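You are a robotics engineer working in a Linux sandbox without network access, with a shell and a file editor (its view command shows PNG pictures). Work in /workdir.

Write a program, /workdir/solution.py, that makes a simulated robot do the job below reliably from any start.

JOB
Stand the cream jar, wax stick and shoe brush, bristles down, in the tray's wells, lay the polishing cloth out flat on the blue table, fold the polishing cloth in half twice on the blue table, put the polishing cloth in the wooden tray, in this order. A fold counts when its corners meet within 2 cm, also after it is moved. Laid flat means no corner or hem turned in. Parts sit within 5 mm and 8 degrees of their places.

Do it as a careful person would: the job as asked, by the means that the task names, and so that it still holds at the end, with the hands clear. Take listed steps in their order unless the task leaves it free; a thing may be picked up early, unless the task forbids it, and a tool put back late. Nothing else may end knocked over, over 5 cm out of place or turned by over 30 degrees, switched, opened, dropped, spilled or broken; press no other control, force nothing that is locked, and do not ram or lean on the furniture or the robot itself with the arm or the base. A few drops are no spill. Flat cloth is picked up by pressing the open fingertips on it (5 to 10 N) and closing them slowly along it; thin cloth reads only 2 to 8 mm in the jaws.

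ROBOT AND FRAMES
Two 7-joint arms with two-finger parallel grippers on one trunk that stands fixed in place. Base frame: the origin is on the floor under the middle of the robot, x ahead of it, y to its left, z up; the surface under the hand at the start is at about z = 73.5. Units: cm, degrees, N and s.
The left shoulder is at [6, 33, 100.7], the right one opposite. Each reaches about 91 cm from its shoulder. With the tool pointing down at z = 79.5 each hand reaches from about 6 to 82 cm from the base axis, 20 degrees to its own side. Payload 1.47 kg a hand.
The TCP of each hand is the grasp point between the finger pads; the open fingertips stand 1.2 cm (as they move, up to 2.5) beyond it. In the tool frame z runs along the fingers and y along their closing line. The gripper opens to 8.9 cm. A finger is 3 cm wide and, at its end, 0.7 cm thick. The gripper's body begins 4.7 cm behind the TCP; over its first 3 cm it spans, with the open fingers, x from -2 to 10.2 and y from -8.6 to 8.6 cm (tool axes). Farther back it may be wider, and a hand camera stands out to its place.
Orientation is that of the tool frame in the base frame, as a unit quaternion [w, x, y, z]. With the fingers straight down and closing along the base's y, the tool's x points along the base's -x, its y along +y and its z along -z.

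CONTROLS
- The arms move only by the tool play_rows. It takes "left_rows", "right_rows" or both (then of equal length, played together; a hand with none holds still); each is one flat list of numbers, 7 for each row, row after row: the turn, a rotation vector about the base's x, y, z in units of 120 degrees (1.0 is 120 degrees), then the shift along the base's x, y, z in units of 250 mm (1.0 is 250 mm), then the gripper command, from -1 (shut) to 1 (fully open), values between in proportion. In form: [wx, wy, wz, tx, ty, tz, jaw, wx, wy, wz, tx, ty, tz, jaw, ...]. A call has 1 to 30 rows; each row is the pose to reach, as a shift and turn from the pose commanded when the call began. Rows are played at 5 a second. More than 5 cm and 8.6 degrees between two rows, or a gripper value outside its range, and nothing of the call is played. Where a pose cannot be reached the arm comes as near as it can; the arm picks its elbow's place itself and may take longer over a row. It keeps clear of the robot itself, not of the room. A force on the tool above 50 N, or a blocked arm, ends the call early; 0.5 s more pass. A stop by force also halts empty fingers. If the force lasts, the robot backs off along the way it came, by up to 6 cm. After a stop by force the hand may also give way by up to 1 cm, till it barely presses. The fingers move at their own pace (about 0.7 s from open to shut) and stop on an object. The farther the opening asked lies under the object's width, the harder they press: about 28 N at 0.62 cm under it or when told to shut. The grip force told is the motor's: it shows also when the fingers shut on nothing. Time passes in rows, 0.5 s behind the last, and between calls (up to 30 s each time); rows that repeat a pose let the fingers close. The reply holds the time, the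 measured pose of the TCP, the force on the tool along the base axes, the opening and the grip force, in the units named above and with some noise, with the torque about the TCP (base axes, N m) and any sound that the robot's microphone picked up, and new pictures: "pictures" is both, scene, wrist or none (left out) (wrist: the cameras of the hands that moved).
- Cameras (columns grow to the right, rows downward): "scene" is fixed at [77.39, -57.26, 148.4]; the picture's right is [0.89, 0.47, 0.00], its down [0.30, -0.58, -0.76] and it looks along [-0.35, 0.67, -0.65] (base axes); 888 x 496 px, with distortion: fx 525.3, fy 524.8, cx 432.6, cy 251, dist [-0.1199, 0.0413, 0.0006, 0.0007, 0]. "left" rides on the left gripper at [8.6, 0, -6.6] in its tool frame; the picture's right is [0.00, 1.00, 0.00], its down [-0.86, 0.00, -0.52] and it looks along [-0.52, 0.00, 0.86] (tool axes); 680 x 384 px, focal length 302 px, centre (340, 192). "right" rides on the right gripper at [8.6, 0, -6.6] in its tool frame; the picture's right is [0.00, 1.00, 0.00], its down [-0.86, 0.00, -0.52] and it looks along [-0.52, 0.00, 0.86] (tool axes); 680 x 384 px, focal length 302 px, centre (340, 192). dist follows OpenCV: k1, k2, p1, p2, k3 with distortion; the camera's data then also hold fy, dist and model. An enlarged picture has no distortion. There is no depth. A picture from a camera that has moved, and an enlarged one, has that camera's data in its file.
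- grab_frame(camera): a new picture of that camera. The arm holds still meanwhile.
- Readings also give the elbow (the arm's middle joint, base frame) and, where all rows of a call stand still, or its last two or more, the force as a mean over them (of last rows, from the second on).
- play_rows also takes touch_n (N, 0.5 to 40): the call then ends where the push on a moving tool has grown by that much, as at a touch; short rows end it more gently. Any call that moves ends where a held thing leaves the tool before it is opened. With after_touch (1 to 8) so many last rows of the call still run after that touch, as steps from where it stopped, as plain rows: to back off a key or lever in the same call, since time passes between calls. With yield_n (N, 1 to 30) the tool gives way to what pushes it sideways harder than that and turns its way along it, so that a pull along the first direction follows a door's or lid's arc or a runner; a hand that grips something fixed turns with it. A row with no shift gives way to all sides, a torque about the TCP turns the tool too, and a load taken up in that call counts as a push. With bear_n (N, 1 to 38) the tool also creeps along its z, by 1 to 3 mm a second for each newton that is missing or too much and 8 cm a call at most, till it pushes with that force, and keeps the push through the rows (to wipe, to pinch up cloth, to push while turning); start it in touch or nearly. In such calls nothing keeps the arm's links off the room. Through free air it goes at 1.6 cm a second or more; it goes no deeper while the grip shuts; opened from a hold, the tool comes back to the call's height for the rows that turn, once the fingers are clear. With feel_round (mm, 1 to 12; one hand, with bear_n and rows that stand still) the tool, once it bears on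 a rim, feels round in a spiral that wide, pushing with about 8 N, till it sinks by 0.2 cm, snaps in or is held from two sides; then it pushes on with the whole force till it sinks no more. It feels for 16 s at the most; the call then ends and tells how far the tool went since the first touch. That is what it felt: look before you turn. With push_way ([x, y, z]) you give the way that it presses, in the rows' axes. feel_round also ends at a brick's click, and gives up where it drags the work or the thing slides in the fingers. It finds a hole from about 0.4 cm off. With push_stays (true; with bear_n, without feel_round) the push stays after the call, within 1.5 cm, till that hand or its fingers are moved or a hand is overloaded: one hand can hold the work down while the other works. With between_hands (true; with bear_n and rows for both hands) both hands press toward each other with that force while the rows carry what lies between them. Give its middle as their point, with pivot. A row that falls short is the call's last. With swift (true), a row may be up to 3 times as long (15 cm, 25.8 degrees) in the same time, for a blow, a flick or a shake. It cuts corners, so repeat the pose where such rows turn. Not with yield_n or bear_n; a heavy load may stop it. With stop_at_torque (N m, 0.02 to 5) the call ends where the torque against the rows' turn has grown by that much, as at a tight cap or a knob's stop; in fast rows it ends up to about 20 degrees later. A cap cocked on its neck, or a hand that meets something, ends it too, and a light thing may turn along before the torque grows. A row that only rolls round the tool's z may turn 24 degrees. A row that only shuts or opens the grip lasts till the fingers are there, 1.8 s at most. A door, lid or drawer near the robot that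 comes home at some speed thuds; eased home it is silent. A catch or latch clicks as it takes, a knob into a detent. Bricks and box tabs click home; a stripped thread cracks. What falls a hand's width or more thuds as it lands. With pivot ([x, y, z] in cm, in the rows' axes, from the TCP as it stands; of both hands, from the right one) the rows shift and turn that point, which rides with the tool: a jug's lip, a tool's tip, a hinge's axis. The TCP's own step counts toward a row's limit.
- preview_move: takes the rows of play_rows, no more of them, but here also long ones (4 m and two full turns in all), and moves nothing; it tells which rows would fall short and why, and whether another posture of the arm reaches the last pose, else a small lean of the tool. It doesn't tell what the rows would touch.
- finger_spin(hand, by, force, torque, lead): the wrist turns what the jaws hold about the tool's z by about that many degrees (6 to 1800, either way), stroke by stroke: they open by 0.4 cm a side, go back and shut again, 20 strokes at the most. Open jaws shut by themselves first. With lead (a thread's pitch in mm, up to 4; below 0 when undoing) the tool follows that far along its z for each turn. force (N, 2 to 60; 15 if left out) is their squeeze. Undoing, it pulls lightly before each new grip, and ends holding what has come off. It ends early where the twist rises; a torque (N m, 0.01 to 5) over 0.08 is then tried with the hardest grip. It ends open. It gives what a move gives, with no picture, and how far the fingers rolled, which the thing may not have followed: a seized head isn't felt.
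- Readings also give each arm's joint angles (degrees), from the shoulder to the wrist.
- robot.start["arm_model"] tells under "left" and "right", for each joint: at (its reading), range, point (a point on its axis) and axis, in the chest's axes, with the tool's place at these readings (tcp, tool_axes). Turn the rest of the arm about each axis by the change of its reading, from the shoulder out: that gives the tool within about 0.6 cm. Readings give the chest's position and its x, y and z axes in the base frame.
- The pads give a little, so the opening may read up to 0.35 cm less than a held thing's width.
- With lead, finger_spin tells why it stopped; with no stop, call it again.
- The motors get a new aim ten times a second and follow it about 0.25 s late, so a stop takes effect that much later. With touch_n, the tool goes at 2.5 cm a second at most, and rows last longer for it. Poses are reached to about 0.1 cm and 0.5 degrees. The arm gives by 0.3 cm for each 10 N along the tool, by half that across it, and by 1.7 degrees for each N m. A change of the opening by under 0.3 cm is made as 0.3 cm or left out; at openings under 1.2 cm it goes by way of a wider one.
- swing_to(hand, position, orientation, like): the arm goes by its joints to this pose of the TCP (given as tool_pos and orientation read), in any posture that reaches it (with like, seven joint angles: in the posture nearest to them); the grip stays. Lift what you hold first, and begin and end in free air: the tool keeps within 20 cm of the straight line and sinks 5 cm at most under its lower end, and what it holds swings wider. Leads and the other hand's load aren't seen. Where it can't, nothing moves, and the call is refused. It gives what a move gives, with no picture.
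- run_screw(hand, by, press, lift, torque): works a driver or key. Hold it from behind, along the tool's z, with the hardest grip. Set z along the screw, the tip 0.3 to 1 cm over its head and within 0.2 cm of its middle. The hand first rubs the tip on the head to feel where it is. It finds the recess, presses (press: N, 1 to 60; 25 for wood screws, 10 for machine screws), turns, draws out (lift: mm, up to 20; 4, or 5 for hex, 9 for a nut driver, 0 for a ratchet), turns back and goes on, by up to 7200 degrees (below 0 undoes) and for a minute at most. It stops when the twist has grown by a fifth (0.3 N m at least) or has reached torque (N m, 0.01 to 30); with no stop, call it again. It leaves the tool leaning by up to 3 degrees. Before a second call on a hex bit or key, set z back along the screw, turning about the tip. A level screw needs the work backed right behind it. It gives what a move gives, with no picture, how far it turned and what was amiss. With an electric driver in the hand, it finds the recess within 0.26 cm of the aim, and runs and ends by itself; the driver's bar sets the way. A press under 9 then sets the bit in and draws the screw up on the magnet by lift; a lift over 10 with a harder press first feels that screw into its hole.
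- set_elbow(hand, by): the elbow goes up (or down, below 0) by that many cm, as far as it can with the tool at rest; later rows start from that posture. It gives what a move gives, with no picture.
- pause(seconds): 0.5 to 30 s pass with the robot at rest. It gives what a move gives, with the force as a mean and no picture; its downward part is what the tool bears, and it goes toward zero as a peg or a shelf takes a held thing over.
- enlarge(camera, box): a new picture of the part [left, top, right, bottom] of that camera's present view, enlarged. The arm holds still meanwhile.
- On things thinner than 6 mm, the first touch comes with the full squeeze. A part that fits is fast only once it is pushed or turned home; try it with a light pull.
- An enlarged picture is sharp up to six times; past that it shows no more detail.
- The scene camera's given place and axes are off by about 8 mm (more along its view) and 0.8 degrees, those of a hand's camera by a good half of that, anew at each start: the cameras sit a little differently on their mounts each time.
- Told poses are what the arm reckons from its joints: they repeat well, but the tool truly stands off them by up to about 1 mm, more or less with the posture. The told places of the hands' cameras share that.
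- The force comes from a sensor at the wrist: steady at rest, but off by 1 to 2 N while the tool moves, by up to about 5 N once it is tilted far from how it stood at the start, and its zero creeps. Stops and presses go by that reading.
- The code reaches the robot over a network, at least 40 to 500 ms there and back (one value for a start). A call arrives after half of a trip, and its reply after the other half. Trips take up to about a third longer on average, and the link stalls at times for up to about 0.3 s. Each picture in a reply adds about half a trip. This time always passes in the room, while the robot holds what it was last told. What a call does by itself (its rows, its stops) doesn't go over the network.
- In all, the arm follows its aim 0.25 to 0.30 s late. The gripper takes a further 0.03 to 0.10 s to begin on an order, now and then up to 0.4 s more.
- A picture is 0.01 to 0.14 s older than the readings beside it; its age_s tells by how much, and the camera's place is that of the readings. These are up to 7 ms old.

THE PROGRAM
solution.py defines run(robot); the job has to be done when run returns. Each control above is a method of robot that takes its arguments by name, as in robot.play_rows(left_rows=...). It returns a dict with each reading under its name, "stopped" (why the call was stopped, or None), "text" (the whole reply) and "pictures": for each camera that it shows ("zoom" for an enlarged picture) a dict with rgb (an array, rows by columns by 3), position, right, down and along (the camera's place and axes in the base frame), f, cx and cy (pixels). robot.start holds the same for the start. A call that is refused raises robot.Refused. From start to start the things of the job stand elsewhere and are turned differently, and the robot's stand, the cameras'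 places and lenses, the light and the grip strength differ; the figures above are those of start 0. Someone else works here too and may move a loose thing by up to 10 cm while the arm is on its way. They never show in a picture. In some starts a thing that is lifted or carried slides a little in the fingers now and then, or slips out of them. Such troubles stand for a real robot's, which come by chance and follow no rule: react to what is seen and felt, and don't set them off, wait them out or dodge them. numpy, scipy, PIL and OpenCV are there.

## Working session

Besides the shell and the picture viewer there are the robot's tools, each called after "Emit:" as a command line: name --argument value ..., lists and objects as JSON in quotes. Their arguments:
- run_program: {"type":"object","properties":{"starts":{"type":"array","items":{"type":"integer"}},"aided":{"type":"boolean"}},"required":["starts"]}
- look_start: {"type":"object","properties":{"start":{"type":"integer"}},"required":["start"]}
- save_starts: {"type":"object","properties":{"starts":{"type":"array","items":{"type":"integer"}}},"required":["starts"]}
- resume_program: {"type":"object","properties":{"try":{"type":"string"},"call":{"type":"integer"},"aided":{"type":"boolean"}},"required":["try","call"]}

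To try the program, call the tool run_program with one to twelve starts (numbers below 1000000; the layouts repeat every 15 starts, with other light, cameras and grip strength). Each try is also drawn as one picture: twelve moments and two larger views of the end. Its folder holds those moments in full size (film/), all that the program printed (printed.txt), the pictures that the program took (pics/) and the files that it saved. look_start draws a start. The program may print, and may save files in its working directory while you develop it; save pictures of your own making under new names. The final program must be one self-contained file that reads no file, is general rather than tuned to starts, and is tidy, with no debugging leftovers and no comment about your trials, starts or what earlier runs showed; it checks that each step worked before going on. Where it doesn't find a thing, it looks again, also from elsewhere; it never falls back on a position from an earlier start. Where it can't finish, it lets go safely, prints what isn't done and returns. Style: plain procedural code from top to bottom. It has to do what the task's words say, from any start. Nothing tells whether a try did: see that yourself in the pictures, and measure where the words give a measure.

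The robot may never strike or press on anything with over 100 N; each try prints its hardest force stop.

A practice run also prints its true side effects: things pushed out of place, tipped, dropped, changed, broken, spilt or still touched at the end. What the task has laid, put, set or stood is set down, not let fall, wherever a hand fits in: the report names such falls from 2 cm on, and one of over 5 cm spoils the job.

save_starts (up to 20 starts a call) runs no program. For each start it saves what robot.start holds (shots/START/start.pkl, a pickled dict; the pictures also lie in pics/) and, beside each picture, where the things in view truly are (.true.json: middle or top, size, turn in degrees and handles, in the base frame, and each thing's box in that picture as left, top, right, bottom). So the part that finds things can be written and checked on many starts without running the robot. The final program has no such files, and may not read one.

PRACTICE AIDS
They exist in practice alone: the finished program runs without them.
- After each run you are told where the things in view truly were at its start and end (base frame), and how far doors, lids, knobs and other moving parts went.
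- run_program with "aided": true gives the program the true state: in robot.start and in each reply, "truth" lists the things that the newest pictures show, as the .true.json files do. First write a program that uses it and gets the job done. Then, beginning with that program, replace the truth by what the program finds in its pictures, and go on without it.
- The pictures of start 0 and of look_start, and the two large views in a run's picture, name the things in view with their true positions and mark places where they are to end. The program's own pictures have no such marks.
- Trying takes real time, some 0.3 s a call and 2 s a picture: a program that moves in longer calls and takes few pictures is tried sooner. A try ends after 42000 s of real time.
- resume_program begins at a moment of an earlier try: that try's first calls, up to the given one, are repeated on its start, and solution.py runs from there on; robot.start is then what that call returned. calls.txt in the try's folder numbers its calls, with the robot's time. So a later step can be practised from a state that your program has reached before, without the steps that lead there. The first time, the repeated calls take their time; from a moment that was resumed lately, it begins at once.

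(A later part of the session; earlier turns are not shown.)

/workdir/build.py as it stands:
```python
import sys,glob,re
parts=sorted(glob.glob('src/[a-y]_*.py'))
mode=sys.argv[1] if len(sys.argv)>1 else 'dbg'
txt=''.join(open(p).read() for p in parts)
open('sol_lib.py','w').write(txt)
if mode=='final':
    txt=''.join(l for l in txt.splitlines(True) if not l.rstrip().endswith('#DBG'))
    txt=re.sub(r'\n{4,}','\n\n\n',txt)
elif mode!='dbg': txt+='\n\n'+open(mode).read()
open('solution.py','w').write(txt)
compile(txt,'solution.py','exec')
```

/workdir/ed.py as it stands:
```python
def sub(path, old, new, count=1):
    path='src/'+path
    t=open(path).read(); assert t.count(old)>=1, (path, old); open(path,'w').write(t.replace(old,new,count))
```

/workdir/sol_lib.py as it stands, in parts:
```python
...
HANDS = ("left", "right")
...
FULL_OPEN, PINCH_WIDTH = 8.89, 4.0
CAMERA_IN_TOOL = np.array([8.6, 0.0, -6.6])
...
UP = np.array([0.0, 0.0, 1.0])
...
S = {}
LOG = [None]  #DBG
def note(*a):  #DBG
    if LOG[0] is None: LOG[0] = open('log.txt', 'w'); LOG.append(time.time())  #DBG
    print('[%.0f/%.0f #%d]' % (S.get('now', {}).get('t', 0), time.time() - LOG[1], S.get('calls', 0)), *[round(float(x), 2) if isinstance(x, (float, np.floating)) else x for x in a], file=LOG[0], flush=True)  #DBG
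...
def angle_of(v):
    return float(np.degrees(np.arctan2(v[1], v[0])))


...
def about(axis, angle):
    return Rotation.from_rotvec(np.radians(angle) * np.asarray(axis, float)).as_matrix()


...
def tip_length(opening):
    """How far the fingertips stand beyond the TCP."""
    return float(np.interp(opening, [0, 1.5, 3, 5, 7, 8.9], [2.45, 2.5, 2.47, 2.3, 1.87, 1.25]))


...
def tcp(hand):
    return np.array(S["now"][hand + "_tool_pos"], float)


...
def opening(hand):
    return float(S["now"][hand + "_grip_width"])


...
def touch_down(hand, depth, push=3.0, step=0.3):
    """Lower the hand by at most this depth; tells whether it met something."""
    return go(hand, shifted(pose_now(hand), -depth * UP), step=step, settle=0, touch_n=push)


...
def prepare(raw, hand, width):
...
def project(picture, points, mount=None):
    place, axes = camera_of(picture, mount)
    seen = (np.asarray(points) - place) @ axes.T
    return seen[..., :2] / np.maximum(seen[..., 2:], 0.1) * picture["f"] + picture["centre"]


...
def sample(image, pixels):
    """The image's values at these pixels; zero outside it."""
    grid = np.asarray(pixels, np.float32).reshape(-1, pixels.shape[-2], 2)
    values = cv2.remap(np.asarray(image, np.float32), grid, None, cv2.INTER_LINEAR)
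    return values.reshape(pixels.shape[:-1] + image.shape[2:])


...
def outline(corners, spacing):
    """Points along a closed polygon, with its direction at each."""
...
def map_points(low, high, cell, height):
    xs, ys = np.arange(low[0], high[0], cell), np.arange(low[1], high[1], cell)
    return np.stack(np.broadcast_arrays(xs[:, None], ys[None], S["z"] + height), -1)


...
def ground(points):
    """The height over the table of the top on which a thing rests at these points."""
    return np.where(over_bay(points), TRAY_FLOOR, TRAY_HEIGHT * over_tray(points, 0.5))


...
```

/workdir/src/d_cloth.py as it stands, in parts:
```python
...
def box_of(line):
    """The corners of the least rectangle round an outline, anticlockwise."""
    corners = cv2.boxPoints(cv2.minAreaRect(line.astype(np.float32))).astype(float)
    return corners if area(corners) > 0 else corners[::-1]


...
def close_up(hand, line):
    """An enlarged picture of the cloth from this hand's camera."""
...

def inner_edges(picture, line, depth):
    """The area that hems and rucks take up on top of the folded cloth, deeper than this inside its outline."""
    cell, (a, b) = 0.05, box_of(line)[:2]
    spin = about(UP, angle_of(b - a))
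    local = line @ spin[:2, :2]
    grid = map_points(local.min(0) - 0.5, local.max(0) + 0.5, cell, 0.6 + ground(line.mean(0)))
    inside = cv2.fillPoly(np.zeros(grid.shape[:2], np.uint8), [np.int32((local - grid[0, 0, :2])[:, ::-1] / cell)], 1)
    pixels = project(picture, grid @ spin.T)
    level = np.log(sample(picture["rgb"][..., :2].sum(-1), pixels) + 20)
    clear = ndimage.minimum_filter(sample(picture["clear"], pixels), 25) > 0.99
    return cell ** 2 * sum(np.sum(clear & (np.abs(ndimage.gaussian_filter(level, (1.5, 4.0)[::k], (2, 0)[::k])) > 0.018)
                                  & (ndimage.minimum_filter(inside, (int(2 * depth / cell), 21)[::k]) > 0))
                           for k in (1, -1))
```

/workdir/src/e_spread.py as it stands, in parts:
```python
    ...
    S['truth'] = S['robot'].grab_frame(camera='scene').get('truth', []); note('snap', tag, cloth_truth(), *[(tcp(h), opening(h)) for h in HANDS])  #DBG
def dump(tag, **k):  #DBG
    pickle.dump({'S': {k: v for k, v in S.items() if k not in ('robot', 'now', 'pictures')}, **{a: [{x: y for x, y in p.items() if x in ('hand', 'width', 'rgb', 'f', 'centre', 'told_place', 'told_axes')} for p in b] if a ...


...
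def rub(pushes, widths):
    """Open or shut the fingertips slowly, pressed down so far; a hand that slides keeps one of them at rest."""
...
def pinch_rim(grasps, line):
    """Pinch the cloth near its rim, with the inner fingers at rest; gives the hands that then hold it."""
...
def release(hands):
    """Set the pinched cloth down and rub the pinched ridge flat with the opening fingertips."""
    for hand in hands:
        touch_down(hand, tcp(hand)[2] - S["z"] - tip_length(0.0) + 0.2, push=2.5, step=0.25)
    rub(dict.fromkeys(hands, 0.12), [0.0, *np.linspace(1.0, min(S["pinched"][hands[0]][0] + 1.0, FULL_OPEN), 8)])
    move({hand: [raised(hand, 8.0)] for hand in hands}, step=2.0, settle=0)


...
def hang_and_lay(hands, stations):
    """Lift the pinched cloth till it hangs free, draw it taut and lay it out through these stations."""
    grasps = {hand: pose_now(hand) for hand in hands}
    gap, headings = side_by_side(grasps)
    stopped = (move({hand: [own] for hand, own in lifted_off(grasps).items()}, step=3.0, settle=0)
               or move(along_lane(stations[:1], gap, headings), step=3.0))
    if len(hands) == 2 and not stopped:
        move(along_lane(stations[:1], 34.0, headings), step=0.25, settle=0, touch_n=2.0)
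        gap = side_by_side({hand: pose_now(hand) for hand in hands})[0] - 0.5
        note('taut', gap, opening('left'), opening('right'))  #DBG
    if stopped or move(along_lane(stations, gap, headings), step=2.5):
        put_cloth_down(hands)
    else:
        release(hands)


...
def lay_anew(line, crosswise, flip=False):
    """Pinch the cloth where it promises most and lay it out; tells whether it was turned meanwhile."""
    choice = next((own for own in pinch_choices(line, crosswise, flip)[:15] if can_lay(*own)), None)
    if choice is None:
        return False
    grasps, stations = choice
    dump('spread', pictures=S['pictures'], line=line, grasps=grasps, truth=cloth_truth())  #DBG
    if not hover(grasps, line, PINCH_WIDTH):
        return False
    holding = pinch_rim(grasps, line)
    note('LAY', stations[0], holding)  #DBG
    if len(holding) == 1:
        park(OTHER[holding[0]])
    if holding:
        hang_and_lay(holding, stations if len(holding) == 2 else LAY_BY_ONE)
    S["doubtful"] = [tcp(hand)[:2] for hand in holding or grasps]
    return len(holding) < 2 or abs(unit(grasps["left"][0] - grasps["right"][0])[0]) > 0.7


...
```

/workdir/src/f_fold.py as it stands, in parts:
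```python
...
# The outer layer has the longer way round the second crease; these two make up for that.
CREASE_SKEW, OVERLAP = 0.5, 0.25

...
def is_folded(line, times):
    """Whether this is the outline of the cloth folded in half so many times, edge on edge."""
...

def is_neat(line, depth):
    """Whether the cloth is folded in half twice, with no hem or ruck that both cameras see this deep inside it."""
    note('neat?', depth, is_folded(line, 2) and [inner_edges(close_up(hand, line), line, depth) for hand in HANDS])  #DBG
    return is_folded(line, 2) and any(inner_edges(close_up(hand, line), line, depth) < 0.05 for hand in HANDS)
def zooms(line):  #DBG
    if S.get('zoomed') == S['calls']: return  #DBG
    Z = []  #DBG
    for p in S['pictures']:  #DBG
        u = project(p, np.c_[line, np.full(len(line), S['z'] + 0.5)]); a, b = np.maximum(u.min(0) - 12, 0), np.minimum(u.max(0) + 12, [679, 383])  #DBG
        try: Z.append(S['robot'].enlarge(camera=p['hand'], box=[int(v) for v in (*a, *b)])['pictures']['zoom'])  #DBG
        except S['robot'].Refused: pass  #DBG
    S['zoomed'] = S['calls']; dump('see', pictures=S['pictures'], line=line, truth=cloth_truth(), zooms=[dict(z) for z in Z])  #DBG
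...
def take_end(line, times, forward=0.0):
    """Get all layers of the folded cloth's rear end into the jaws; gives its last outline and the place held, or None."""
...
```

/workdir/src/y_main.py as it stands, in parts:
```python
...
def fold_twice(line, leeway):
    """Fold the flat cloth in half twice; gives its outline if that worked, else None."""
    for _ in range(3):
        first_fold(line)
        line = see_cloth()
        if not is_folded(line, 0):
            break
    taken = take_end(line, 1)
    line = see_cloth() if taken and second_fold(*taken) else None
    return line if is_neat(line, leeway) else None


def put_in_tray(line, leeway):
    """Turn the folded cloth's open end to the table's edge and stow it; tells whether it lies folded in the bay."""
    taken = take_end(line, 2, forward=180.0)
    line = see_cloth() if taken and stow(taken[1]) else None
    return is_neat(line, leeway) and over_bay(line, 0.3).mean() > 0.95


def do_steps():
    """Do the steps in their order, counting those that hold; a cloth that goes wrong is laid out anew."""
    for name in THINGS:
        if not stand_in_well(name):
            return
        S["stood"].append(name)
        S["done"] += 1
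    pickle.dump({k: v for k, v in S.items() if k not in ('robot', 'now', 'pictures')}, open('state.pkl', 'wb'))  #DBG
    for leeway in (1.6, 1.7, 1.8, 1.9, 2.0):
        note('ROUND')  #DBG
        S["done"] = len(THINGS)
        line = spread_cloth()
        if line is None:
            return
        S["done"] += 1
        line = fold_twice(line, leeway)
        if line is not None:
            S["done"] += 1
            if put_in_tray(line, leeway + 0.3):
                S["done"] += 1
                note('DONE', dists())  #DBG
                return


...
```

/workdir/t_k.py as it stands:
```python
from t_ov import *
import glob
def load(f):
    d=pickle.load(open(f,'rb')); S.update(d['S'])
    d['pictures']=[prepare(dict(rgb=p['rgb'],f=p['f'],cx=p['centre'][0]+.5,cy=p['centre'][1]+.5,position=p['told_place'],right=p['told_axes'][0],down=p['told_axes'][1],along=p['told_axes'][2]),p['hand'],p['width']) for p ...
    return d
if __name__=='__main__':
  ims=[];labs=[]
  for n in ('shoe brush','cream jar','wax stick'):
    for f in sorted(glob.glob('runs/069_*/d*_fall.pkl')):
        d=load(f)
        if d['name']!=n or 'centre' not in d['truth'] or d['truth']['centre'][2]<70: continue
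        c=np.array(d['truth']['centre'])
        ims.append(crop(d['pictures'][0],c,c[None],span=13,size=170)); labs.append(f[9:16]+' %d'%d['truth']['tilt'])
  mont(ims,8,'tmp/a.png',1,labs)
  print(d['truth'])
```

View /workdir/tmp/a.png

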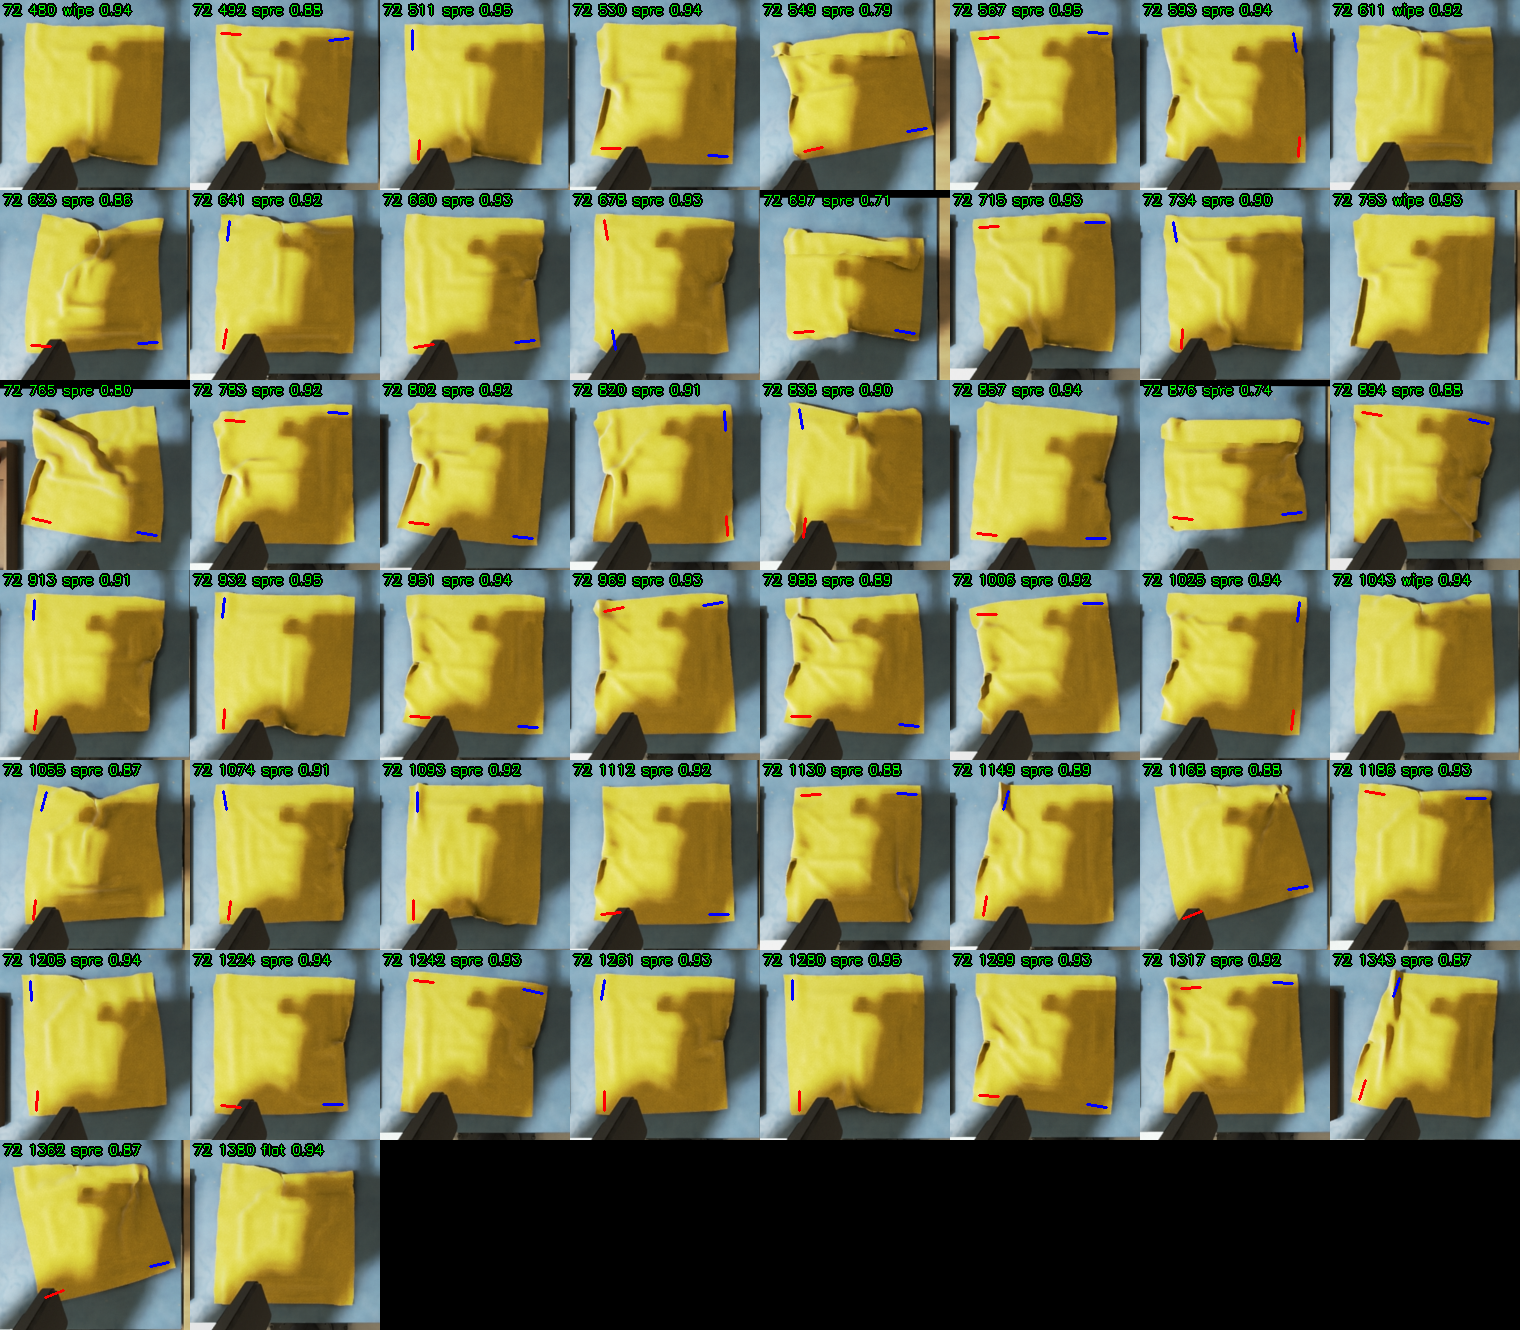

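```bash
cd /workdir && cat > /tmp/e.py <<'E'
from ed import sub
old=open('src/d_cloth.py').read(); old=old[old.index('def inner_edges'):]
sub('d_cloth.py',old,'''def shows_inner_edge(picture, line, turn, depth):
    """Whether a hem or ruck runs over the folded cloth at this angle to its sides, so deep inside its outline."""
    cell, (a, b) = 0.05, box_of(line)[:2]
    spin = about(UP, angle_of(b - a) + turn)
    local = line @ spin[:2, :2]
    grid = map_points(local.min(0) - 0.5, local.max(0) + 0.5, cell, 0.6 + ground(line.mean(0)))
    inside = cv2.fillPoly(np.zeros(grid.shape[:2], np.uint8), [np.int32((local - grid[0, 0, :2])[:, ::-1] / cell)], 1)
    deep = ndimage.minimum_filter(inside, (int(2 * depth / cell), 21)) > 0
    pixels = project(picture, grid @ spin.T)
    clear = ndimage.minimum_filter(sample(picture["clear"], pixels), 25) > 0.99
    level = np.log(sample(picture["rgb"][..., :2].sum(-1), pixels) + 20)
    sharp = np.abs(ndimage.gaussian_filter(level, (1.5, 5.0), order=(2, 0))) > 0.018
    return cell ** 2 * np.sum(deep & clear & sharp) > 0.05
''')
old=open('src/f_fold.py').read(); old=old[old.index('def is_neat'):old.index('def zooms')]
sub('f_fold.py',old,'''def is_neat(line, times, leeway):
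    """Whether the cloth is folded so many times, with no layer that both cameras see further astray than this."""
    limits = ((0.0, leeway), (90.0, leeway), (45.0, 0.73 * leeway), (135.0, 0.73 * leeway))
    note('neat?', leeway, line is not None and [[int(shows_inner_edge(p, line, *limit)) for limit in limits] for p in [close_up(hand, line) for hand in HANDS]])  #DBG
    return is_folded(line, times) and not all(any(shows_inner_edge(picture, line, *limit) for limit in limits)
                                              for picture in [close_up(hand, line) for hand in HANDS])
''')
sub('y_main.py','''    taken = take_end(line, 1)
''','''    taken = is_neat(line, 1, leeway) and take_end(line, 1)
''')
sub('y_main.py','return line if is_neat(line, leeway) else None','return line if is_neat(line, 2, leeway) else None')
sub('y_main.py','return is_neat(line, leeway) and','return is_neat(line, 2, leeway) and')
sub('y_main.py','(1.6, 1.7, 1.8, 1.9, 2.0)','(2.05, 2.15, 2.25, 2.35, 2.45)')
sub('f_fold.py','CREASE_SKEW, OVERLAP = 0.5, 0.25','CREASE_SKEW, OVERLAP = 1.0, 0.2')
# temporary pictures
sub('e_spread.py','''def dump(tag, **k):  #DBG
''','''def peek(tag, hands):  #DBG
    for h in hands if len(hands) == 2 else (): cv2.imwrite('k%04d_%s_%s.jpg' % (S['calls'], tag, h), S['robot'].enlarge(camera=h, box=[200, 110, 480, 330])['pictures']['zoom']['rgb'][..., ::-1])  #DBG
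def dump(tag, **k):  #DBG
''')
sub('e_spread.py','''    for hand in hands:
        touch_down(hand, tcp(hand)[2] - S["z"] - tip_length(0.0) + 0.2, push=2.5, step=0.25)
    rub(dict.fromkeys(hands, 0.12), [0.0, *np.linspace(1.0, min(S["pinched"][hands[0]][0] + 1.0, FULL_OPEN), 8)])
''','''    peek('2low', hands)  #DBG
    for hand in hands:
        touch_down(hand, tcp(hand)[2] - S["z"] - tip_length(0.0) + 0.2, push=2.5, step=0.25)
    peek('3down', hands)  #DBG
    rub(dict.fromkeys(hands, 0.12), [0.0, *np.linspace(1.0, min(S["pinched"][hands[0]][0] + 1.0, FULL_OPEN), 8)])
    peek('4open', hands)  #DBG
''')
sub('e_spread.py','''        note('taut', gap, opening('left'), opening('right'))  #DBG
''','''        note('taut', gap, opening('left'), opening('right')); peek('1taut', hands)  #DBG
''')
sub('e_spread.py','''    holding = pinch_rim(grasps, line)
''','''    peek('0hover', grasps)  #DBG
    holding = pinch_rim(grasps, line)
''')
sub('e_spread.py','''        if line is None:
            continue
''','''        if time.time() - LOG[1] > 3600: return None  #DBG
        if line is None:
            continue
''')
E
python3 -c "import sys; sys.path.insert(0,'.'); exec(open('/tmp/e.py').read())" && python3 build.py && python3 - <<'E'
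from t_k import *
d=load('runs/086_start68/d297_see.pkl')
for k in (0,1): print([shows_inner_edge(prepare(d['zooms'][k],d['pictures'][k]['hand'],8.89),d['line'],t,x) for t,x in ((0,2.05),(90,2.05),(45,1.5),(135,1.5))])
ax=np.array([[0,1,0],[-.86,0,-.52],[-.52,0,.86]]); 
for p in ([0,0,2.45],[3,3,2.5],[-1.5,0,2.5],[1.5,0,0],[3,0,4]):
    s=ax@(np.array(p)-CAMERA_IN_TOOL); print(s[:2]/s[2]*302+[340,192])
E
```

```text
[np.False_, np.False_, np.False_, np.True_]
[np.False_, np.True_, np.False_, np.True_]
[340.   258.29]
[424.37 194.36]
[340.   283.31]
[340.  278.2]
[340.   174.52]
```

Emit:
run_program --starts '[75,77,78,79,80,82,83,84,86,87,88,89]' --aided true

```text
start 75: the program ran to its end; ended at 499 s after 310 calls; force stops 0; side effects: none; picture: runs/087_start75/film.png
truly, at the start (base frame, cm): shoe brush middle [71.0, 24.0, 75.2], turned -90.0 degrees; cream jar middle [75.2, 15.1, 75.5], turned -47.0 degrees; wax stick middle [76.1, 22.1, 76.4], turned -179.0 degrees; polishing cloth middle [77.2, -7.7, 75.4], its own corners [[71.5, 2.2, 73.6], [76.1, -6.4, 73.6], [88.1, -13.0, 70.6], [70.2, -8.4, 73.8]], 25% lying open; blue table top [59.0, 0.5, 73.5], turned 0.0 degrees; wooden tray top [48.5, 20.0, 74.1], turned -90.0 degrees; guide plate middle [29.0, 59.5, 75.3], turned -90.0 degrees; top plate middle [37.2, 59.5, 75.8], turned -90.0 degrees; ninth strap end middle [58.6, -38.8, 82.3], turned to 125.0 degrees (shut 0.0, open 125.0); medium punch middle [33.2, 44.0, 76.5], turned -90.0 degrees; medium punch middle [37.6, 44.0, 76.5], turned -90.0 degrees; die base middle [46.5, 59.5, 78.6], turned -90.0 degrees; first strap end middle [62.2, -38.3, 82.2], turned to 125.0 degrees (shut 0.0, open 125.0); large punch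 middle [42.0, 44.0, 76.5], turned -90.0 degrees; small punch middle [35.4, 40.0, 76.5], turned -90.0 degrees; second strap end middle [64.5, -38.3, 82.2], turned to 125.0 degrees (shut 0.0, open 125.0)
truly, at the end (base frame, cm): shoe brush middle [70.1, 24.2, 75.2], turned -93.0 degrees; cream jar middle [61.8, 16.9, 76.1], turned -136.0 degrees; wax stick middle [61.8, 12.1, 77.0], turned 101.0 degrees; polishing cloth middle [49.1, 20.2, 74.6], its own corners [[42.0, 27.2, 74.3], [42.6, 27.5, 75.4], [42.2, 27.5, 74.6], [42.0, 27.0, 74.5]], 25% lying open; blue table top [59.0, 0.5, 73.5], turned 0.0 degrees; wooden tray top [48.5, 20.0, 74.1], turned -90.0 degrees; small punch middle [35.4, 40.0, 76.5], turned -90.0 degrees; small punch middle [39.8, 40.0, 76.5], turned -90.0 degrees; medium punch middle [37.6, 44.0, 76.5], turned -90.0 degrees; medium punch middle [33.2, 44.0, 76.5], turned -90.0 degrees; small punch middle [44.2, 40.0, 76.5], turned -90.0 degrees; large punch middle [42.0, 44.0, 76.5], turned -90.0 degrees; medium punch middle [46.4, 44.0, 76.5], turned -90.0 degrees; medium punch middle [48.6, 40.0, 76.5], turned -90.0 degrees; small punch middle [50.8, 44.0, 76.5], turned -90.0 degrees; punch rack middle [42.0, 42.0, 74.6], turned -90.0 degrees
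truly, parts that move: ninth strap end turns from 0 (shut) to 125 (open) degrees: 125 at the start, 125 to 125 on the way, 125 at the end; first strap end turns from 0 (shut) to 125 (open) degrees: 125 at the start, 125 to 125 on the way, 125 at the end; second strap end turns from 0 (shut) to 125 (open) degrees: 125 at the start, 125 to 125 on the way, 125 at the end; eighth strap end turns from 0 (shut) to 125 (open) degrees: 125 at the start, 125 to 125 on the way, 125 at the end; third strap end turns from 0 (shut) to 125 (open) degrees: 125 at the start, 125 to 125 on the way, 125 at the end; fifth strap end turns from 0 (shut) to 125 (open) degrees: 125 at the start, 125 to 125 on the way, 125 at the end; seventh strap end turns from 0 (shut) to 125 (open) degrees: 125 at the start, 125 to 125 on the way, 125 at the end; sixth strap end turns from 0 (shut) to 125 (open) degrees: 125 at the start, 125 to 125 on the way, 125 at the end
t 498.9

start 77: the program ran to its end; ended at 584 s after 350 calls; force stops 0; side effects: none; picture: runs/087_start77/film.png
truly, at the start (base frame, cm): shoe brush middle [65.9, 1.7, 75.2], turned 147.0 degrees; cream jar middle [70.6, 29.3, 75.5], turned 35.0 degrees; wax stick middle [69.6, 22.3, 76.4], turned -26.0 degrees; polishing cloth middle [81.1, -12.8, 75.2], its own corners [[78.6, -1.9, 73.6], [81.9, -11.7, 73.6], [87.3, -21.4, 68.1], [73.6, -14.4, 73.6]], 19% lying open; blue table top [59.0, 0.5, 73.5], turned 0.0 degrees; wooden tray top [48.5, 20.0, 74.1], turned -90.0 degrees; top plate middle [37.2, 59.5, 75.8], turned -90.0 degrees; guide plate middle [29.0, 59.5, 75.3], turned -90.0 degrees; rib rest middle [29.0, 59.5, 74.1], turned -90.0 degrees; die base middle [46.5, 59.5, 78.6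], turned -90.0 degrees; medium punch middle [33.2, 44.0, 76.5], turned -90.0 degrees; medium punch middle [37.6, 44.0, 76.5], turned -90.0 degrees; large punch middle [42.0, 44.0, 76.5], turned -90.0 degrees; small punch middle [35.4, 40.0, 76.5], turned -90.0 degrees; medium punch middle [46.4, 44.0, 76.5], turned -90.0 degrees; small punch middle [39.8, 40.0, 76.5], turned -90.0 degrees
truly, at the end (base frame, cm): shoe brush middle [61.9, 24.7, 75.8], turned 89.0 degrees; cream jar middle [61.8, 16.9, 76.1], turned -54.0 degrees; wax stick middle [61.8, 12.1, 77.0], turned -115.0 degrees; polishing cloth middle [49.0, 20.3, 74.5], its own corners [[41.8, 27.3, 74.6], [41.9, 27.0, 74.4], [42.2, 27.6, 74.8], [42.1, 27.3, 74.7]], 26% lying open; blue table top [59.0, 0.5, 73.5], turned 0.0 degrees; wooden tray top [48.5, 20.0, 74.1], turned -90.0 degrees; small punch middle [35.4, 40.0, 76.5], turned -90.0 degrees; small punch middle [39.8, 40.0, 76.5], turned -90.0 degrees; medium punch middle [37.6, 44.0, 76.5], turned -90.0 degrees; medium punch middle [33.2, 44.0, 76.5], turned -90.0 degrees; small punch middle [44.2, 40.0, 76.5], turned -90.0 degrees; large punch middle [42.0, 44.0, 76.5], turned -90.0 degrees; medium punch middle [46.4, 44.0, 76.5], turned -90.0 degrees; medium punch middle [48.6, 40.0, 76.5], turned -90.0 degrees; small punch middle [50.8, 44.0, 76.5], turned -90.0 degrees; punch rack middle [42.0, 42.0, 74.6], turned -90.0 degrees
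truly, parts that move: ninth strap end turns from 0 (shut) to 125 (open) degrees: 125 at the start, 125 to 125 on the way, 125 at the end; first strap end turns from 0 (shut) to 125 (open) degrees: 125 at the start, 125 to 125 on the way, 125 at the end; second strap end turns from 0 (shut) to 125 (open) degrees: 125 at the start, 125 to 125 on the way, 125 at the end; eighth strap end turns from 0 (shut) to 125 (open) degrees: 125 at the start, 125 to 125 on the way, 125 at the end; third strap end turns from 0 (shut) to 125 (open) degrees: 125 at the start, 125 to 125 on the way, 125 at the end; fourth strap end turns from 0 (shut) to 125 (open) degrees: 125 at the start, 125 to 125 on the way, 125 at the end; fifth strap end turns from 0 (shut) to 125 (open) degrees: 125 at the start, 125 to 125 on the way, 125 at the end; seventh strap end turns from 0 (shut) to 125 (open) degrees: 125 at the start, 125 to 125 on the way, 125 at the end
t 583.9

start 78: the program ran to its end; ended at 554 s after 311 calls; force stops 0; side effects: none; picture: runs/087_start78/film.png
truly, at the start (base frame, cm): shoe brush middle [75.7, -3.3, 75.2], turned -40.0 degrees; cream jar middle [71.9, -20.2, 75.5], turned 167.0 degrees; wax stick middle [52.4, -11.0, 76.4], turned 103.0 degrees; polishing cloth middle [67.2, -18.1, 75.4], its own corners [[65.7, -7.0, 73.6], [68.6, -16.3, 73.6], [76.6, -29.5, 74.0], [58.5, -17.2, 73.7]], 29% lying open; blue table top [59.0, -9.5, 73.5], turned 0.0 degrees; wooden tray top [48.5, 10.0, 74.1], turned -90.0 degrees; ninth strap end middle [58.6, -48.8, 82.3], turned to 125.0 degrees (shut 0.0, open 125.0); small punch middle [39.8, 30.0, 76.5], turned -90.0 degrees; small punch middle [35.4, 30.0, 76.5], turned -90.0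 degrees; small punch middle [44.2, 30.0, 76.5], turned -90.0 degrees; wooden tray middle [52.0, 10.0, 74.8], turned -90.0 degrees; eighth strap end middle [58.6, -55.2, 82.3], turned to 125.0 degrees (shut 0.0, open 125.0); medium punch middle [48.6, 30.0, 76.5], turned -90.0 degrees; medium punch middle [37.6, 34.0, 76.5], turned -90.0 degrees; medium punch middle [33.2, 34.0, 76.5], turned -90.0 degrees; moulded upper middle [61.2, -52.1, 78.1], turned 0.0 degrees
truly, at the end (base frame, cm): shoe brush middle [61.7, 14.7, 75.8], turned -90.0 degrees; cream jar middle [61.8, 7.1, 76.1], turned -103.0 degrees; wax stick middle [61.8, 2.2, 77.0], turned 15.0 degrees; polishing cloth middle [48.9, 10.3, 74.5], its own corners [[41.9, 17.1, 74.7], [41.7, 17.3, 74.5], [41.6, 17.2, 74.3], [42.2, 17.2, 74.2]], 26% lying open; blue table top [59.0, -9.5, 73.5], turned 0.0 degrees; wooden tray top [48.5, 10.0, 74.1], turned -90.0 degrees; medium punch middle [37.6, 34.0, 76.5], turned -90.0 degrees; medium punch middle [33.2, 34.0, 76.5], turned -90.0 degrees; large punch middle [42.0, 34.0, 76.5], turned -90.0 degrees; small punch middle [35.4, 30.0, 76.5], turned -90.0 degrees; small punch middle [39.8, 30.0, 76.5], turned -90.0 degrees; medium punch middle [46.4, 34.0, 76.5], turned -90.0 degrees; top plate middle [37.2, 49.5, 75.8], turned -90.0 degrees; small punch middle [44.2, 30.0, 76.5], turned -90.0 degrees; guide plate middle [29.0, 49.5, 75.3], turned -90.0 degrees; small punch middle [50.8, 34.0, 76.5], turned -90.0 degrees
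truly, parts that move: ninth strap end turns from 0 (shut) to 125 (open) degrees: 125 at the start, 125 to 125 on the way, 125 at the end; eighth strap end turns from 0 (shut) to 125 (open) degrees: 125 at the start, 125 to 125 on the way, 125 at the end; first strap end turns from 0 (shut) to 125 (open) degrees: 125 at the start, 125 to 125 on the way, 125 at the end; second strap end turns from 0 (shut) to 125 (open) degrees: 125 at the start, 125 to 125 on the way, 125 at the end; seventh strap end turns from 0 (shut) to 125 (open) degrees: 125 at the start, 125 to 125 on the way, 125 at the end; third strap end turns from 0 (shut) to 125 (open) degrees: 125 at the start, 125 to 125 on the way, 125 at the end; fourth strap end turns from 0 (shut) to 125 (open) degrees: 125 at the start, 125 to 125 on the way, 125 at the end; fifth strap end turns from 0 (shut) to 125 (open) degrees: 125 at the start, 125 to 125 on the way, 125 at the end
t 553.9

start 79: the program ran to its end; ended at 921 s after 592 calls; force stops 0; side effects: none; picture: runs/087_start79/film.png
truly, at the start (base frame, cm): shoe brush middle [74.9, 19.0, 75.2], turned 50.0 degrees; cream jar middle [66.7, 6.1, 75.5], turned 164.0 degrees; wax stick middle [69.4, 30.2, 76.4], turned -64.0 degrees; polishing cloth middle [76.6, -6.1, 75.2], its own corners [[73.5, 3.8, 73.6], [76.9, -4.7, 73.6], [86.9, -15.0, 73.4], [70.6, -2.5, 73.8]], 20% lying open; blue table top [59.0, 5.5, 73.5], turned 0.0 degrees; wooden tray top [48.5, 25.0, 74.1], turned -90.0 degrees; ninth strap end middle [58.6, -33.8, 82.3], turned to 125.0 degrees (shut 0.0, open 125.0); first strap end middle [62.2, -33.3, 82.2], turned to 125.0 degrees (shut 0.0, open 125.0); eighth strap end middle [58.6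, -40.2, 82.3], turned to 125.0 degrees (shut 0.0, open 125.0); small punch middle [39.8, 45.0, 76.5], turned -90.0 degrees; small punch middle [35.4, 45.0, 76.5], turned -90.0 degrees; small punch middle [44.2, 45.0, 76.5], turned -90.0 degrees; wooden tray middle [52.0, 25.0, 74.8], turned -90.0 degrees; moulded upper middle [61.2, -37.1, 78.1], turned 0.0 degrees; medium punch middle [48.6, 45.0, 76.5], turned -90.0 degrees; seventh strap end middle [62.9, -40.6, 82.2], turned to 125.0 degrees (shut 0.0, open 125.0)
truly, at the end (base frame, cm): shoe brush middle [61.8, 29.8, 75.8], turned 90.0 degrees; cream jar middle [61.8, 21.9, 76.1], turned 75.0 degrees; wax stick middle [61.8, 17.1, 77.0], turned -154.0 degrees; polishing cloth middle [48.8, 25.2, 74.7], its own corners [[42.0, 32.0, 74.3], [42.8, 32.1, 75.5], [41.0, 32.4, 74.7], [42.3, 32.2, 74.5]], 26% lying open; blue table top [59.0, 5.5, 73.5], turned 0.0 degrees; wooden tray top [48.5, 25.0, 74.1], turned -90.0 degrees; small punch middle [35.4, 45.0, 76.5], turned -90.0 degrees; small punch middle [39.8, 45.0, 76.5], turned -90.0 degrees; medium punch middle [37.6, 49.0, 76.5], turned -90.0 degrees; small punch middle [44.2, 45.0, 76.5], turned -90.0 degrees; medium punch middle [33.2, 49.0, 76.5], turned -90.0 degrees; large punch middle [42.0, 49.0, 76.5], turned -90.0 degrees; medium punch middle [46.4, 49.0, 76.5], turned -90.0 degrees; medium punch middle [48.6, 45.0, 76.5], turned -90.0 degrees; punch rack middle [42.0, 47.0, 74.6], turned -90.0 degrees; small punch middle [50.8, 49.0, 76.5], turned -90.0 degrees
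truly, parts that move: ninth strap end turns from 0 (shut) to 125 (open) degrees: 125 at the start, 125 to 125 on the way, 125 at the end; first strap end turns from 0 (shut) to 125 (open) degrees: 125 at the start, 125 to 125 on the way, 125 at the end; eighth strap end turns from 0 (shut) to 125 (open) degrees: 125 at the start, 125 to 125 on the way, 125 at the end; seventh strap end turns from 0 (shut) to 125 (open) degrees: 125 at the start, 125 to 125 on the way, 125 at the end; sixth strap end turns from 0 (shut) to 125 (open) degrees: 125 at the start, 125 to 125 on the way, 125 at the end; fourth strap end turns from 0 (shut) to 125 (open) degrees: 125 at the start, 125 to 125 on the way, 125 at the end; fifth strap end turns from 0 (shut) to 125 (open) degrees: 125 at the start, 125 to 125 on the way, 125 at the end; second strap end turns from 0 (shut) to 125 (open) degrees: 125 at the start, 125 to 125 on the way, 125 at the end
t 920.8

start 80: the program ran to its end; ended at 678 s after 382 calls; force stops 0; side effects: none; picture: runs/087_start80/film.png
truly, at the start (base frame, cm): shoe brush middle [73.2, 22.4, 75.2], turned 158.0 degrees; cream jar middle [67.4, 2.7, 75.5], turned -8.0 degrees; wax stick middle [73.4, 12.5, 76.4], turned -149.0 degrees; polishing cloth middle [78.1, -8.3, 75.5], its own corners [[72.6, 1.1, 73.6], [76.4, -8.7, 73.6], [87.0, -17.2, 69.8], [72.0, -7.4, 73.6]], 24% lying open; blue table top [59.0, 0.5, 73.5], turned 0.0 degrees; wooden tray top [48.5, 20.0, 74.1], turned -90.0 degrees; top plate middle [37.2, 59.5, 75.8], turned -90.0 degrees; guide plate middle [29.0, 59.5, 75.3], turned -90.0 degrees; rib rest middle [29.0, 59.5, 74.1], turned -90.0 degrees; medium punch middle [33.2, 44.0, 76.5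], turned -90.0 degrees; die base middle [46.5, 59.5, 78.6], turned -90.0 degrees; medium punch middle [37.6, 44.0, 76.5], turned -90.0 degrees; large punch middle [42.0, 44.0, 76.5], turned -90.0 degrees; small punch middle [35.4, 40.0, 76.5], turned -90.0 degrees; medium punch middle [46.4, 44.0, 76.5], turned -90.0 degrees; small punch middle [39.8, 40.0, 76.5], turned -90.0 degrees
truly, at the end (base frame, cm): shoe brush middle [61.8, 24.6, 75.8], turned 90.0 degrees; cream jar middle [61.7, 16.8, 76.1], turned -98.0 degrees; wax stick middle [61.8, 12.1, 77.0], turned -32.0 degrees; polishing cloth middle [48.8, 20.4, 74.7], its own corners [[42.1, 27.2, 74.3], [42.5, 27.2, 74.9], [41.2, 27.2, 74.4], [42.2, 27.3, 74.4]], 26% lying open; blue table top [59.0, 0.5, 73.5], turned 0.0 degrees; wooden tray top [48.5, 20.0, 74.1], turned -90.0 degrees; small punch middle [35.4, 40.0, 76.5], turned -90.0 degrees; small punch middle [39.8, 40.0, 76.5], turned -90.0 degrees; medium punch middle [37.6, 44.0, 76.5], turned -90.0 degrees; medium punch middle [33.2, 44.0, 76.5], turned -90.0 degrees; small punch middle [44.2, 40.0, 76.5], turned -90.0 degrees; large punch middle [42.0, 44.0, 76.5], turned -90.0 degrees; medium punch middle [46.4, 44.0, 76.5], turned -90.0 degrees; medium punch middle [48.6, 40.0, 76.5], turned -90.0 degrees; small punch middle [50.8, 44.0, 76.5], turned -90.0 degrees; punch rack middle [42.0, 42.0, 74.6], turned -90.0 degrees
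truly, parts that move: ninth strap end turns from 0 (shut) to 125 (open) degrees: 125 at the start, 125 to 125 on the way, 125 at the end; eighth strap end turns from 0 (shut) to 125 (open) degrees: 125 at the start, 125 to 125 on the way, 125 at the end; fifth strap end turns from 0 (shut) to 125 (open) degrees: 125 at the start, 125 to 125 on the way, 125 at the end; seventh strap end turns from 0 (shut) to 125 (open) degrees: 125 at the start, 125 to 125 on the way, 125 at the end; sixth strap end turns from 0 (shut) to 125 (open) degrees: 125 at the start, 125 to 125 on the way, 125 at the end; first strap end turns from 0 (shut) to 125 (open) degrees: 125 at the start, 125 to 125 on the way, 125 at the end; second strap end turns from 0 (shut) to 125 (open) degrees: 125 at the start, 125 to 125 on the way, 125 at the end; third strap end turns from 0 (shut) to 125 (open) degrees: 125 at the start, 125 to 125 on the way, 125 at the end
t 677.8

start 82: the program ran to its end; ended at 763 s after 411 calls; force stops 0; side effects: none; picture: runs/087_start82/film.png
truly, at the start (base frame, cm): shoe brush middle [73.6, 15.7, 75.2], turned 111.0 degrees; cream jar middle [70.8, 6.2, 75.5], turned 71.0 degrees; wax stick middle [68.9, 25.0, 76.4], turned 7.0 degrees; polishing cloth middle [68.4, -8.8, 75.2], its own corners [[69.4, 3.1, 74.0], [70.0, -6.5, 73.6], [77.3, -18.2, 74.8], [60.7, -5.8, 73.6]], 27% lying open; blue table top [59.0, 0.5, 73.5], turned 0.0 degrees; wooden tray top [48.5, 20.0, 74.1], turned -90.0 degrees; small punch middle [39.8, 40.0, 76.5], turned -90.0 degrees; small punch middle [44.2, 40.0, 76.5], turned -90.0 degrees; small punch middle [35.4, 40.0, 76.5], turned -90.0 degrees; wooden tray middle [52.0, 20.0, 74.8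], turned -90.0 degrees; medium punch middle [48.6, 40.0, 76.5], turned -90.0 degrees; medium punch middle [37.6, 44.0, 76.5], turned -90.0 degrees; large punch middle [42.0, 44.0, 76.5], turned -90.0 degrees; medium punch middle [46.4, 44.0, 76.5], turned -90.0 degrees; medium punch middle [33.2, 44.0, 76.5], turned -90.0 degrees; small punch middle [50.8, 44.0, 76.5], turned -90.0 degrees
truly, at the end (base frame, cm): shoe brush middle [61.8, 24.6, 75.8], turned 90.0 degrees; cream jar middle [61.9, 17.0, 76.1], turned -18.0 degrees; wax stick middle [61.8, 12.1, 77.0], turned -82.0 degrees; polishing cloth middle [48.8, 20.4, 74.6], its own corners [[41.3, 27.0, 74.2], [42.6, 27.3, 75.0], [41.2, 27.2, 74.6], [41.4, 27.3, 74.5]], 27% lying open; blue table top [59.0, 0.5, 73.5], turned 0.0 degrees; wooden tray top [48.5, 20.0, 74.1], turned -90.0 degrees; small punch middle [35.4, 40.0, 76.5], turned -90.0 degrees; small punch middle [39.8, 40.0, 76.5], turned -90.0 degrees; medium punch middle [37.6, 44.0, 76.5], turned -90.0 degrees; medium punch middle [33.2, 44.0, 76.5], turned -90.0 degrees; small punch middle [44.2, 40.0, 76.5], turned -90.0 degrees; large punch middle [42.0, 44.0, 76.5], turned -90.0 degrees; medium punch middle [46.4, 44.0, 76.5], turned -90.0 degrees; medium punch middle [48.6, 40.0, 76.5], turned -90.0 degrees; small punch middle [50.8, 44.0, 76.5], turned -90.0 degrees; punch rack middle [42.0, 42.0, 74.6], turned -90.0 degrees
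truly, parts that move: ninth strap end turns from 0 (shut) to 125 (open) degrees: 125 at the start, 125 to 125 on the way, 125 at the end; first strap end turns from 0 (shut) to 125 (open) degrees: 125 at the start, 125 to 125 on the way, 125 at the end; second strap end turns from 0 (shut) to 125 (open) degrees: 125 at the start, 125 to 125 on the way, 125 at the end; eighth strap end turns from 0 (shut) to 125 (open) degrees: 125 at the start, 125 to 125 on the way, 125 at the end; third strap end turns from 0 (shut) to 125 (open) degrees: 125 at the start, 125 to 125 on the way, 125 at the end; fourth strap end turns from 0 (shut) to 125 (open) degrees: 125 at the start, 125 to 125 on the way, 125 at the end; fifth strap end turns from 0 (shut) to 125 (open) degrees: 125 at the start, 125 to 125 on the way, 125 at the end; seventh strap end turns from 0 (shut) to 125 (open) degrees: 125 at the start, 125 to 125 on the way, 125 at the end
t 762.8

start 83: the program ran to its end; ended at 1069 s after 684 calls; force stops 0; side effects: none; picture: runs/087_start83/film.png
truly, at the start (base frame, cm): shoe brush middle [74.1, 33.0, 75.2], turned 0.0 degrees; cream jar middle [76.7, 25.4, 75.5], turned 70.0 degrees; wax stick middle [67.9, -3.2, 76.4], turned -76.0 degrees; polishing cloth middle [75.5, -14.8, 75.8], its own corners [[79.1, -4.2, 73.8], [73.7, -15.1, 73.6], [82.7, -23.8, 74.2], [74.1, -9.1, 75.7]], 17% lying open; blue table top [59.0, 0.5, 73.5], turned 0.0 degrees; wooden tray top [48.5, 20.0, 74.1], turned -90.0 degrees; small punch middle [44.2, 40.0, 76.5], turned -90.0 degrees; small punch middle [39.8, 40.0, 76.5], turned -90.0 degrees; medium punch middle [48.6, 40.0, 76.5], turned -90.0 degrees; small punch middle [35.4,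 40.0, 76.5], turned -90.0 degrees; medium punch middle [46.4, 44.0, 76.5], turned -90.0 degrees; small punch middle [50.8, 44.0, 76.5], turned -90.0 degrees; large punch middle [42.0, 44.0, 76.5], turned -90.0 degrees; medium punch middle [37.6, 44.0, 76.5], turned -90.0 degrees; wooden tray middle [52.0, 20.0, 74.8], turned -90.0 degrees; punch rack middle [42.0, 42.0, 74.6], turned -90.0 degrees
truly, at the end (base frame, cm): shoe brush middle [61.7, 24.6, 75.8], turned -91.0 degrees; cream jar middle [61.8, 16.8, 76.1], turned 54.0 degrees; wax stick middle [61.7, 12.0, 77.0], turned -165.0 degrees; polishing cloth middle [49.0, 20.4, 74.5], its own corners [[42.3, 27.5, 75.1], [42.1, 27.0, 74.2], [41.7, 27.4, 74.6], [42.1, 27.5, 75.0]], 26% lying open; blue table top [59.0, 0.5, 73.5], turned 0.0 degrees; wooden tray top [48.5, 19.9, 74.1], turned -90.0 degrees; small punch middle [35.4, 40.0, 76.5], turned -90.0 degrees; small punch middle [39.8, 40.0, 76.5], turned -90.0 degrees; medium punch middle [37.6, 44.0, 76.5], turned -90.0 degrees; medium punch middle [33.2, 44.0, 76.5], turned -90.0 degrees; small punch middle [44.2, 40.0, 76.5], turned -90.0 degrees; large punch middle [42.0, 44.0, 76.5], turned -90.0 degrees; medium punch middle [46.4, 44.0, 76.5], turned -90.0 degrees; medium punch middle [48.6, 40.0, 76.5], turned -90.0 degrees; small punch middle [50.8, 44.0, 76.5], turned -90.0 degrees; punch rack middle [42.0, 42.0, 74.6], turned -90.0 degrees
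truly, parts that move: ninth strap end turns from 0 (shut) to 125 (open) degrees: 125 at the start, 125 to 125 on the way, 125 at the end; first strap end turns from 0 (shut) to 125 (open) degrees: 125 at the start, 125 to 125 on the way, 125 at the end; second strap end turns from 0 (shut) to 125 (open) degrees: 125 at the start, 125 to 125 on the way, 125 at the end; eighth strap end turns from 0 (shut) to 125 (open) degrees: 125 at the start, 125 to 125 on the way, 125 at the end; third strap end turns from 0 (shut) to 125 (open) degrees: 125 at the start, 125 to 125 on the way, 125 at the end; fourth strap end turns from 0 (shut) to 125 (open) degrees: 125 at the start, 125 to 125 on the way, 125 at the end; fifth strap end turns from 0 (shut) to 125 (open) degrees: 125 at the start, 125 to 125 on the way, 125 at the end; seventh strap end turns from 0 (shut) to 125 (open) degrees: 125 at the start, 125 to 125 on the way, 125 at the end
t 1069.0

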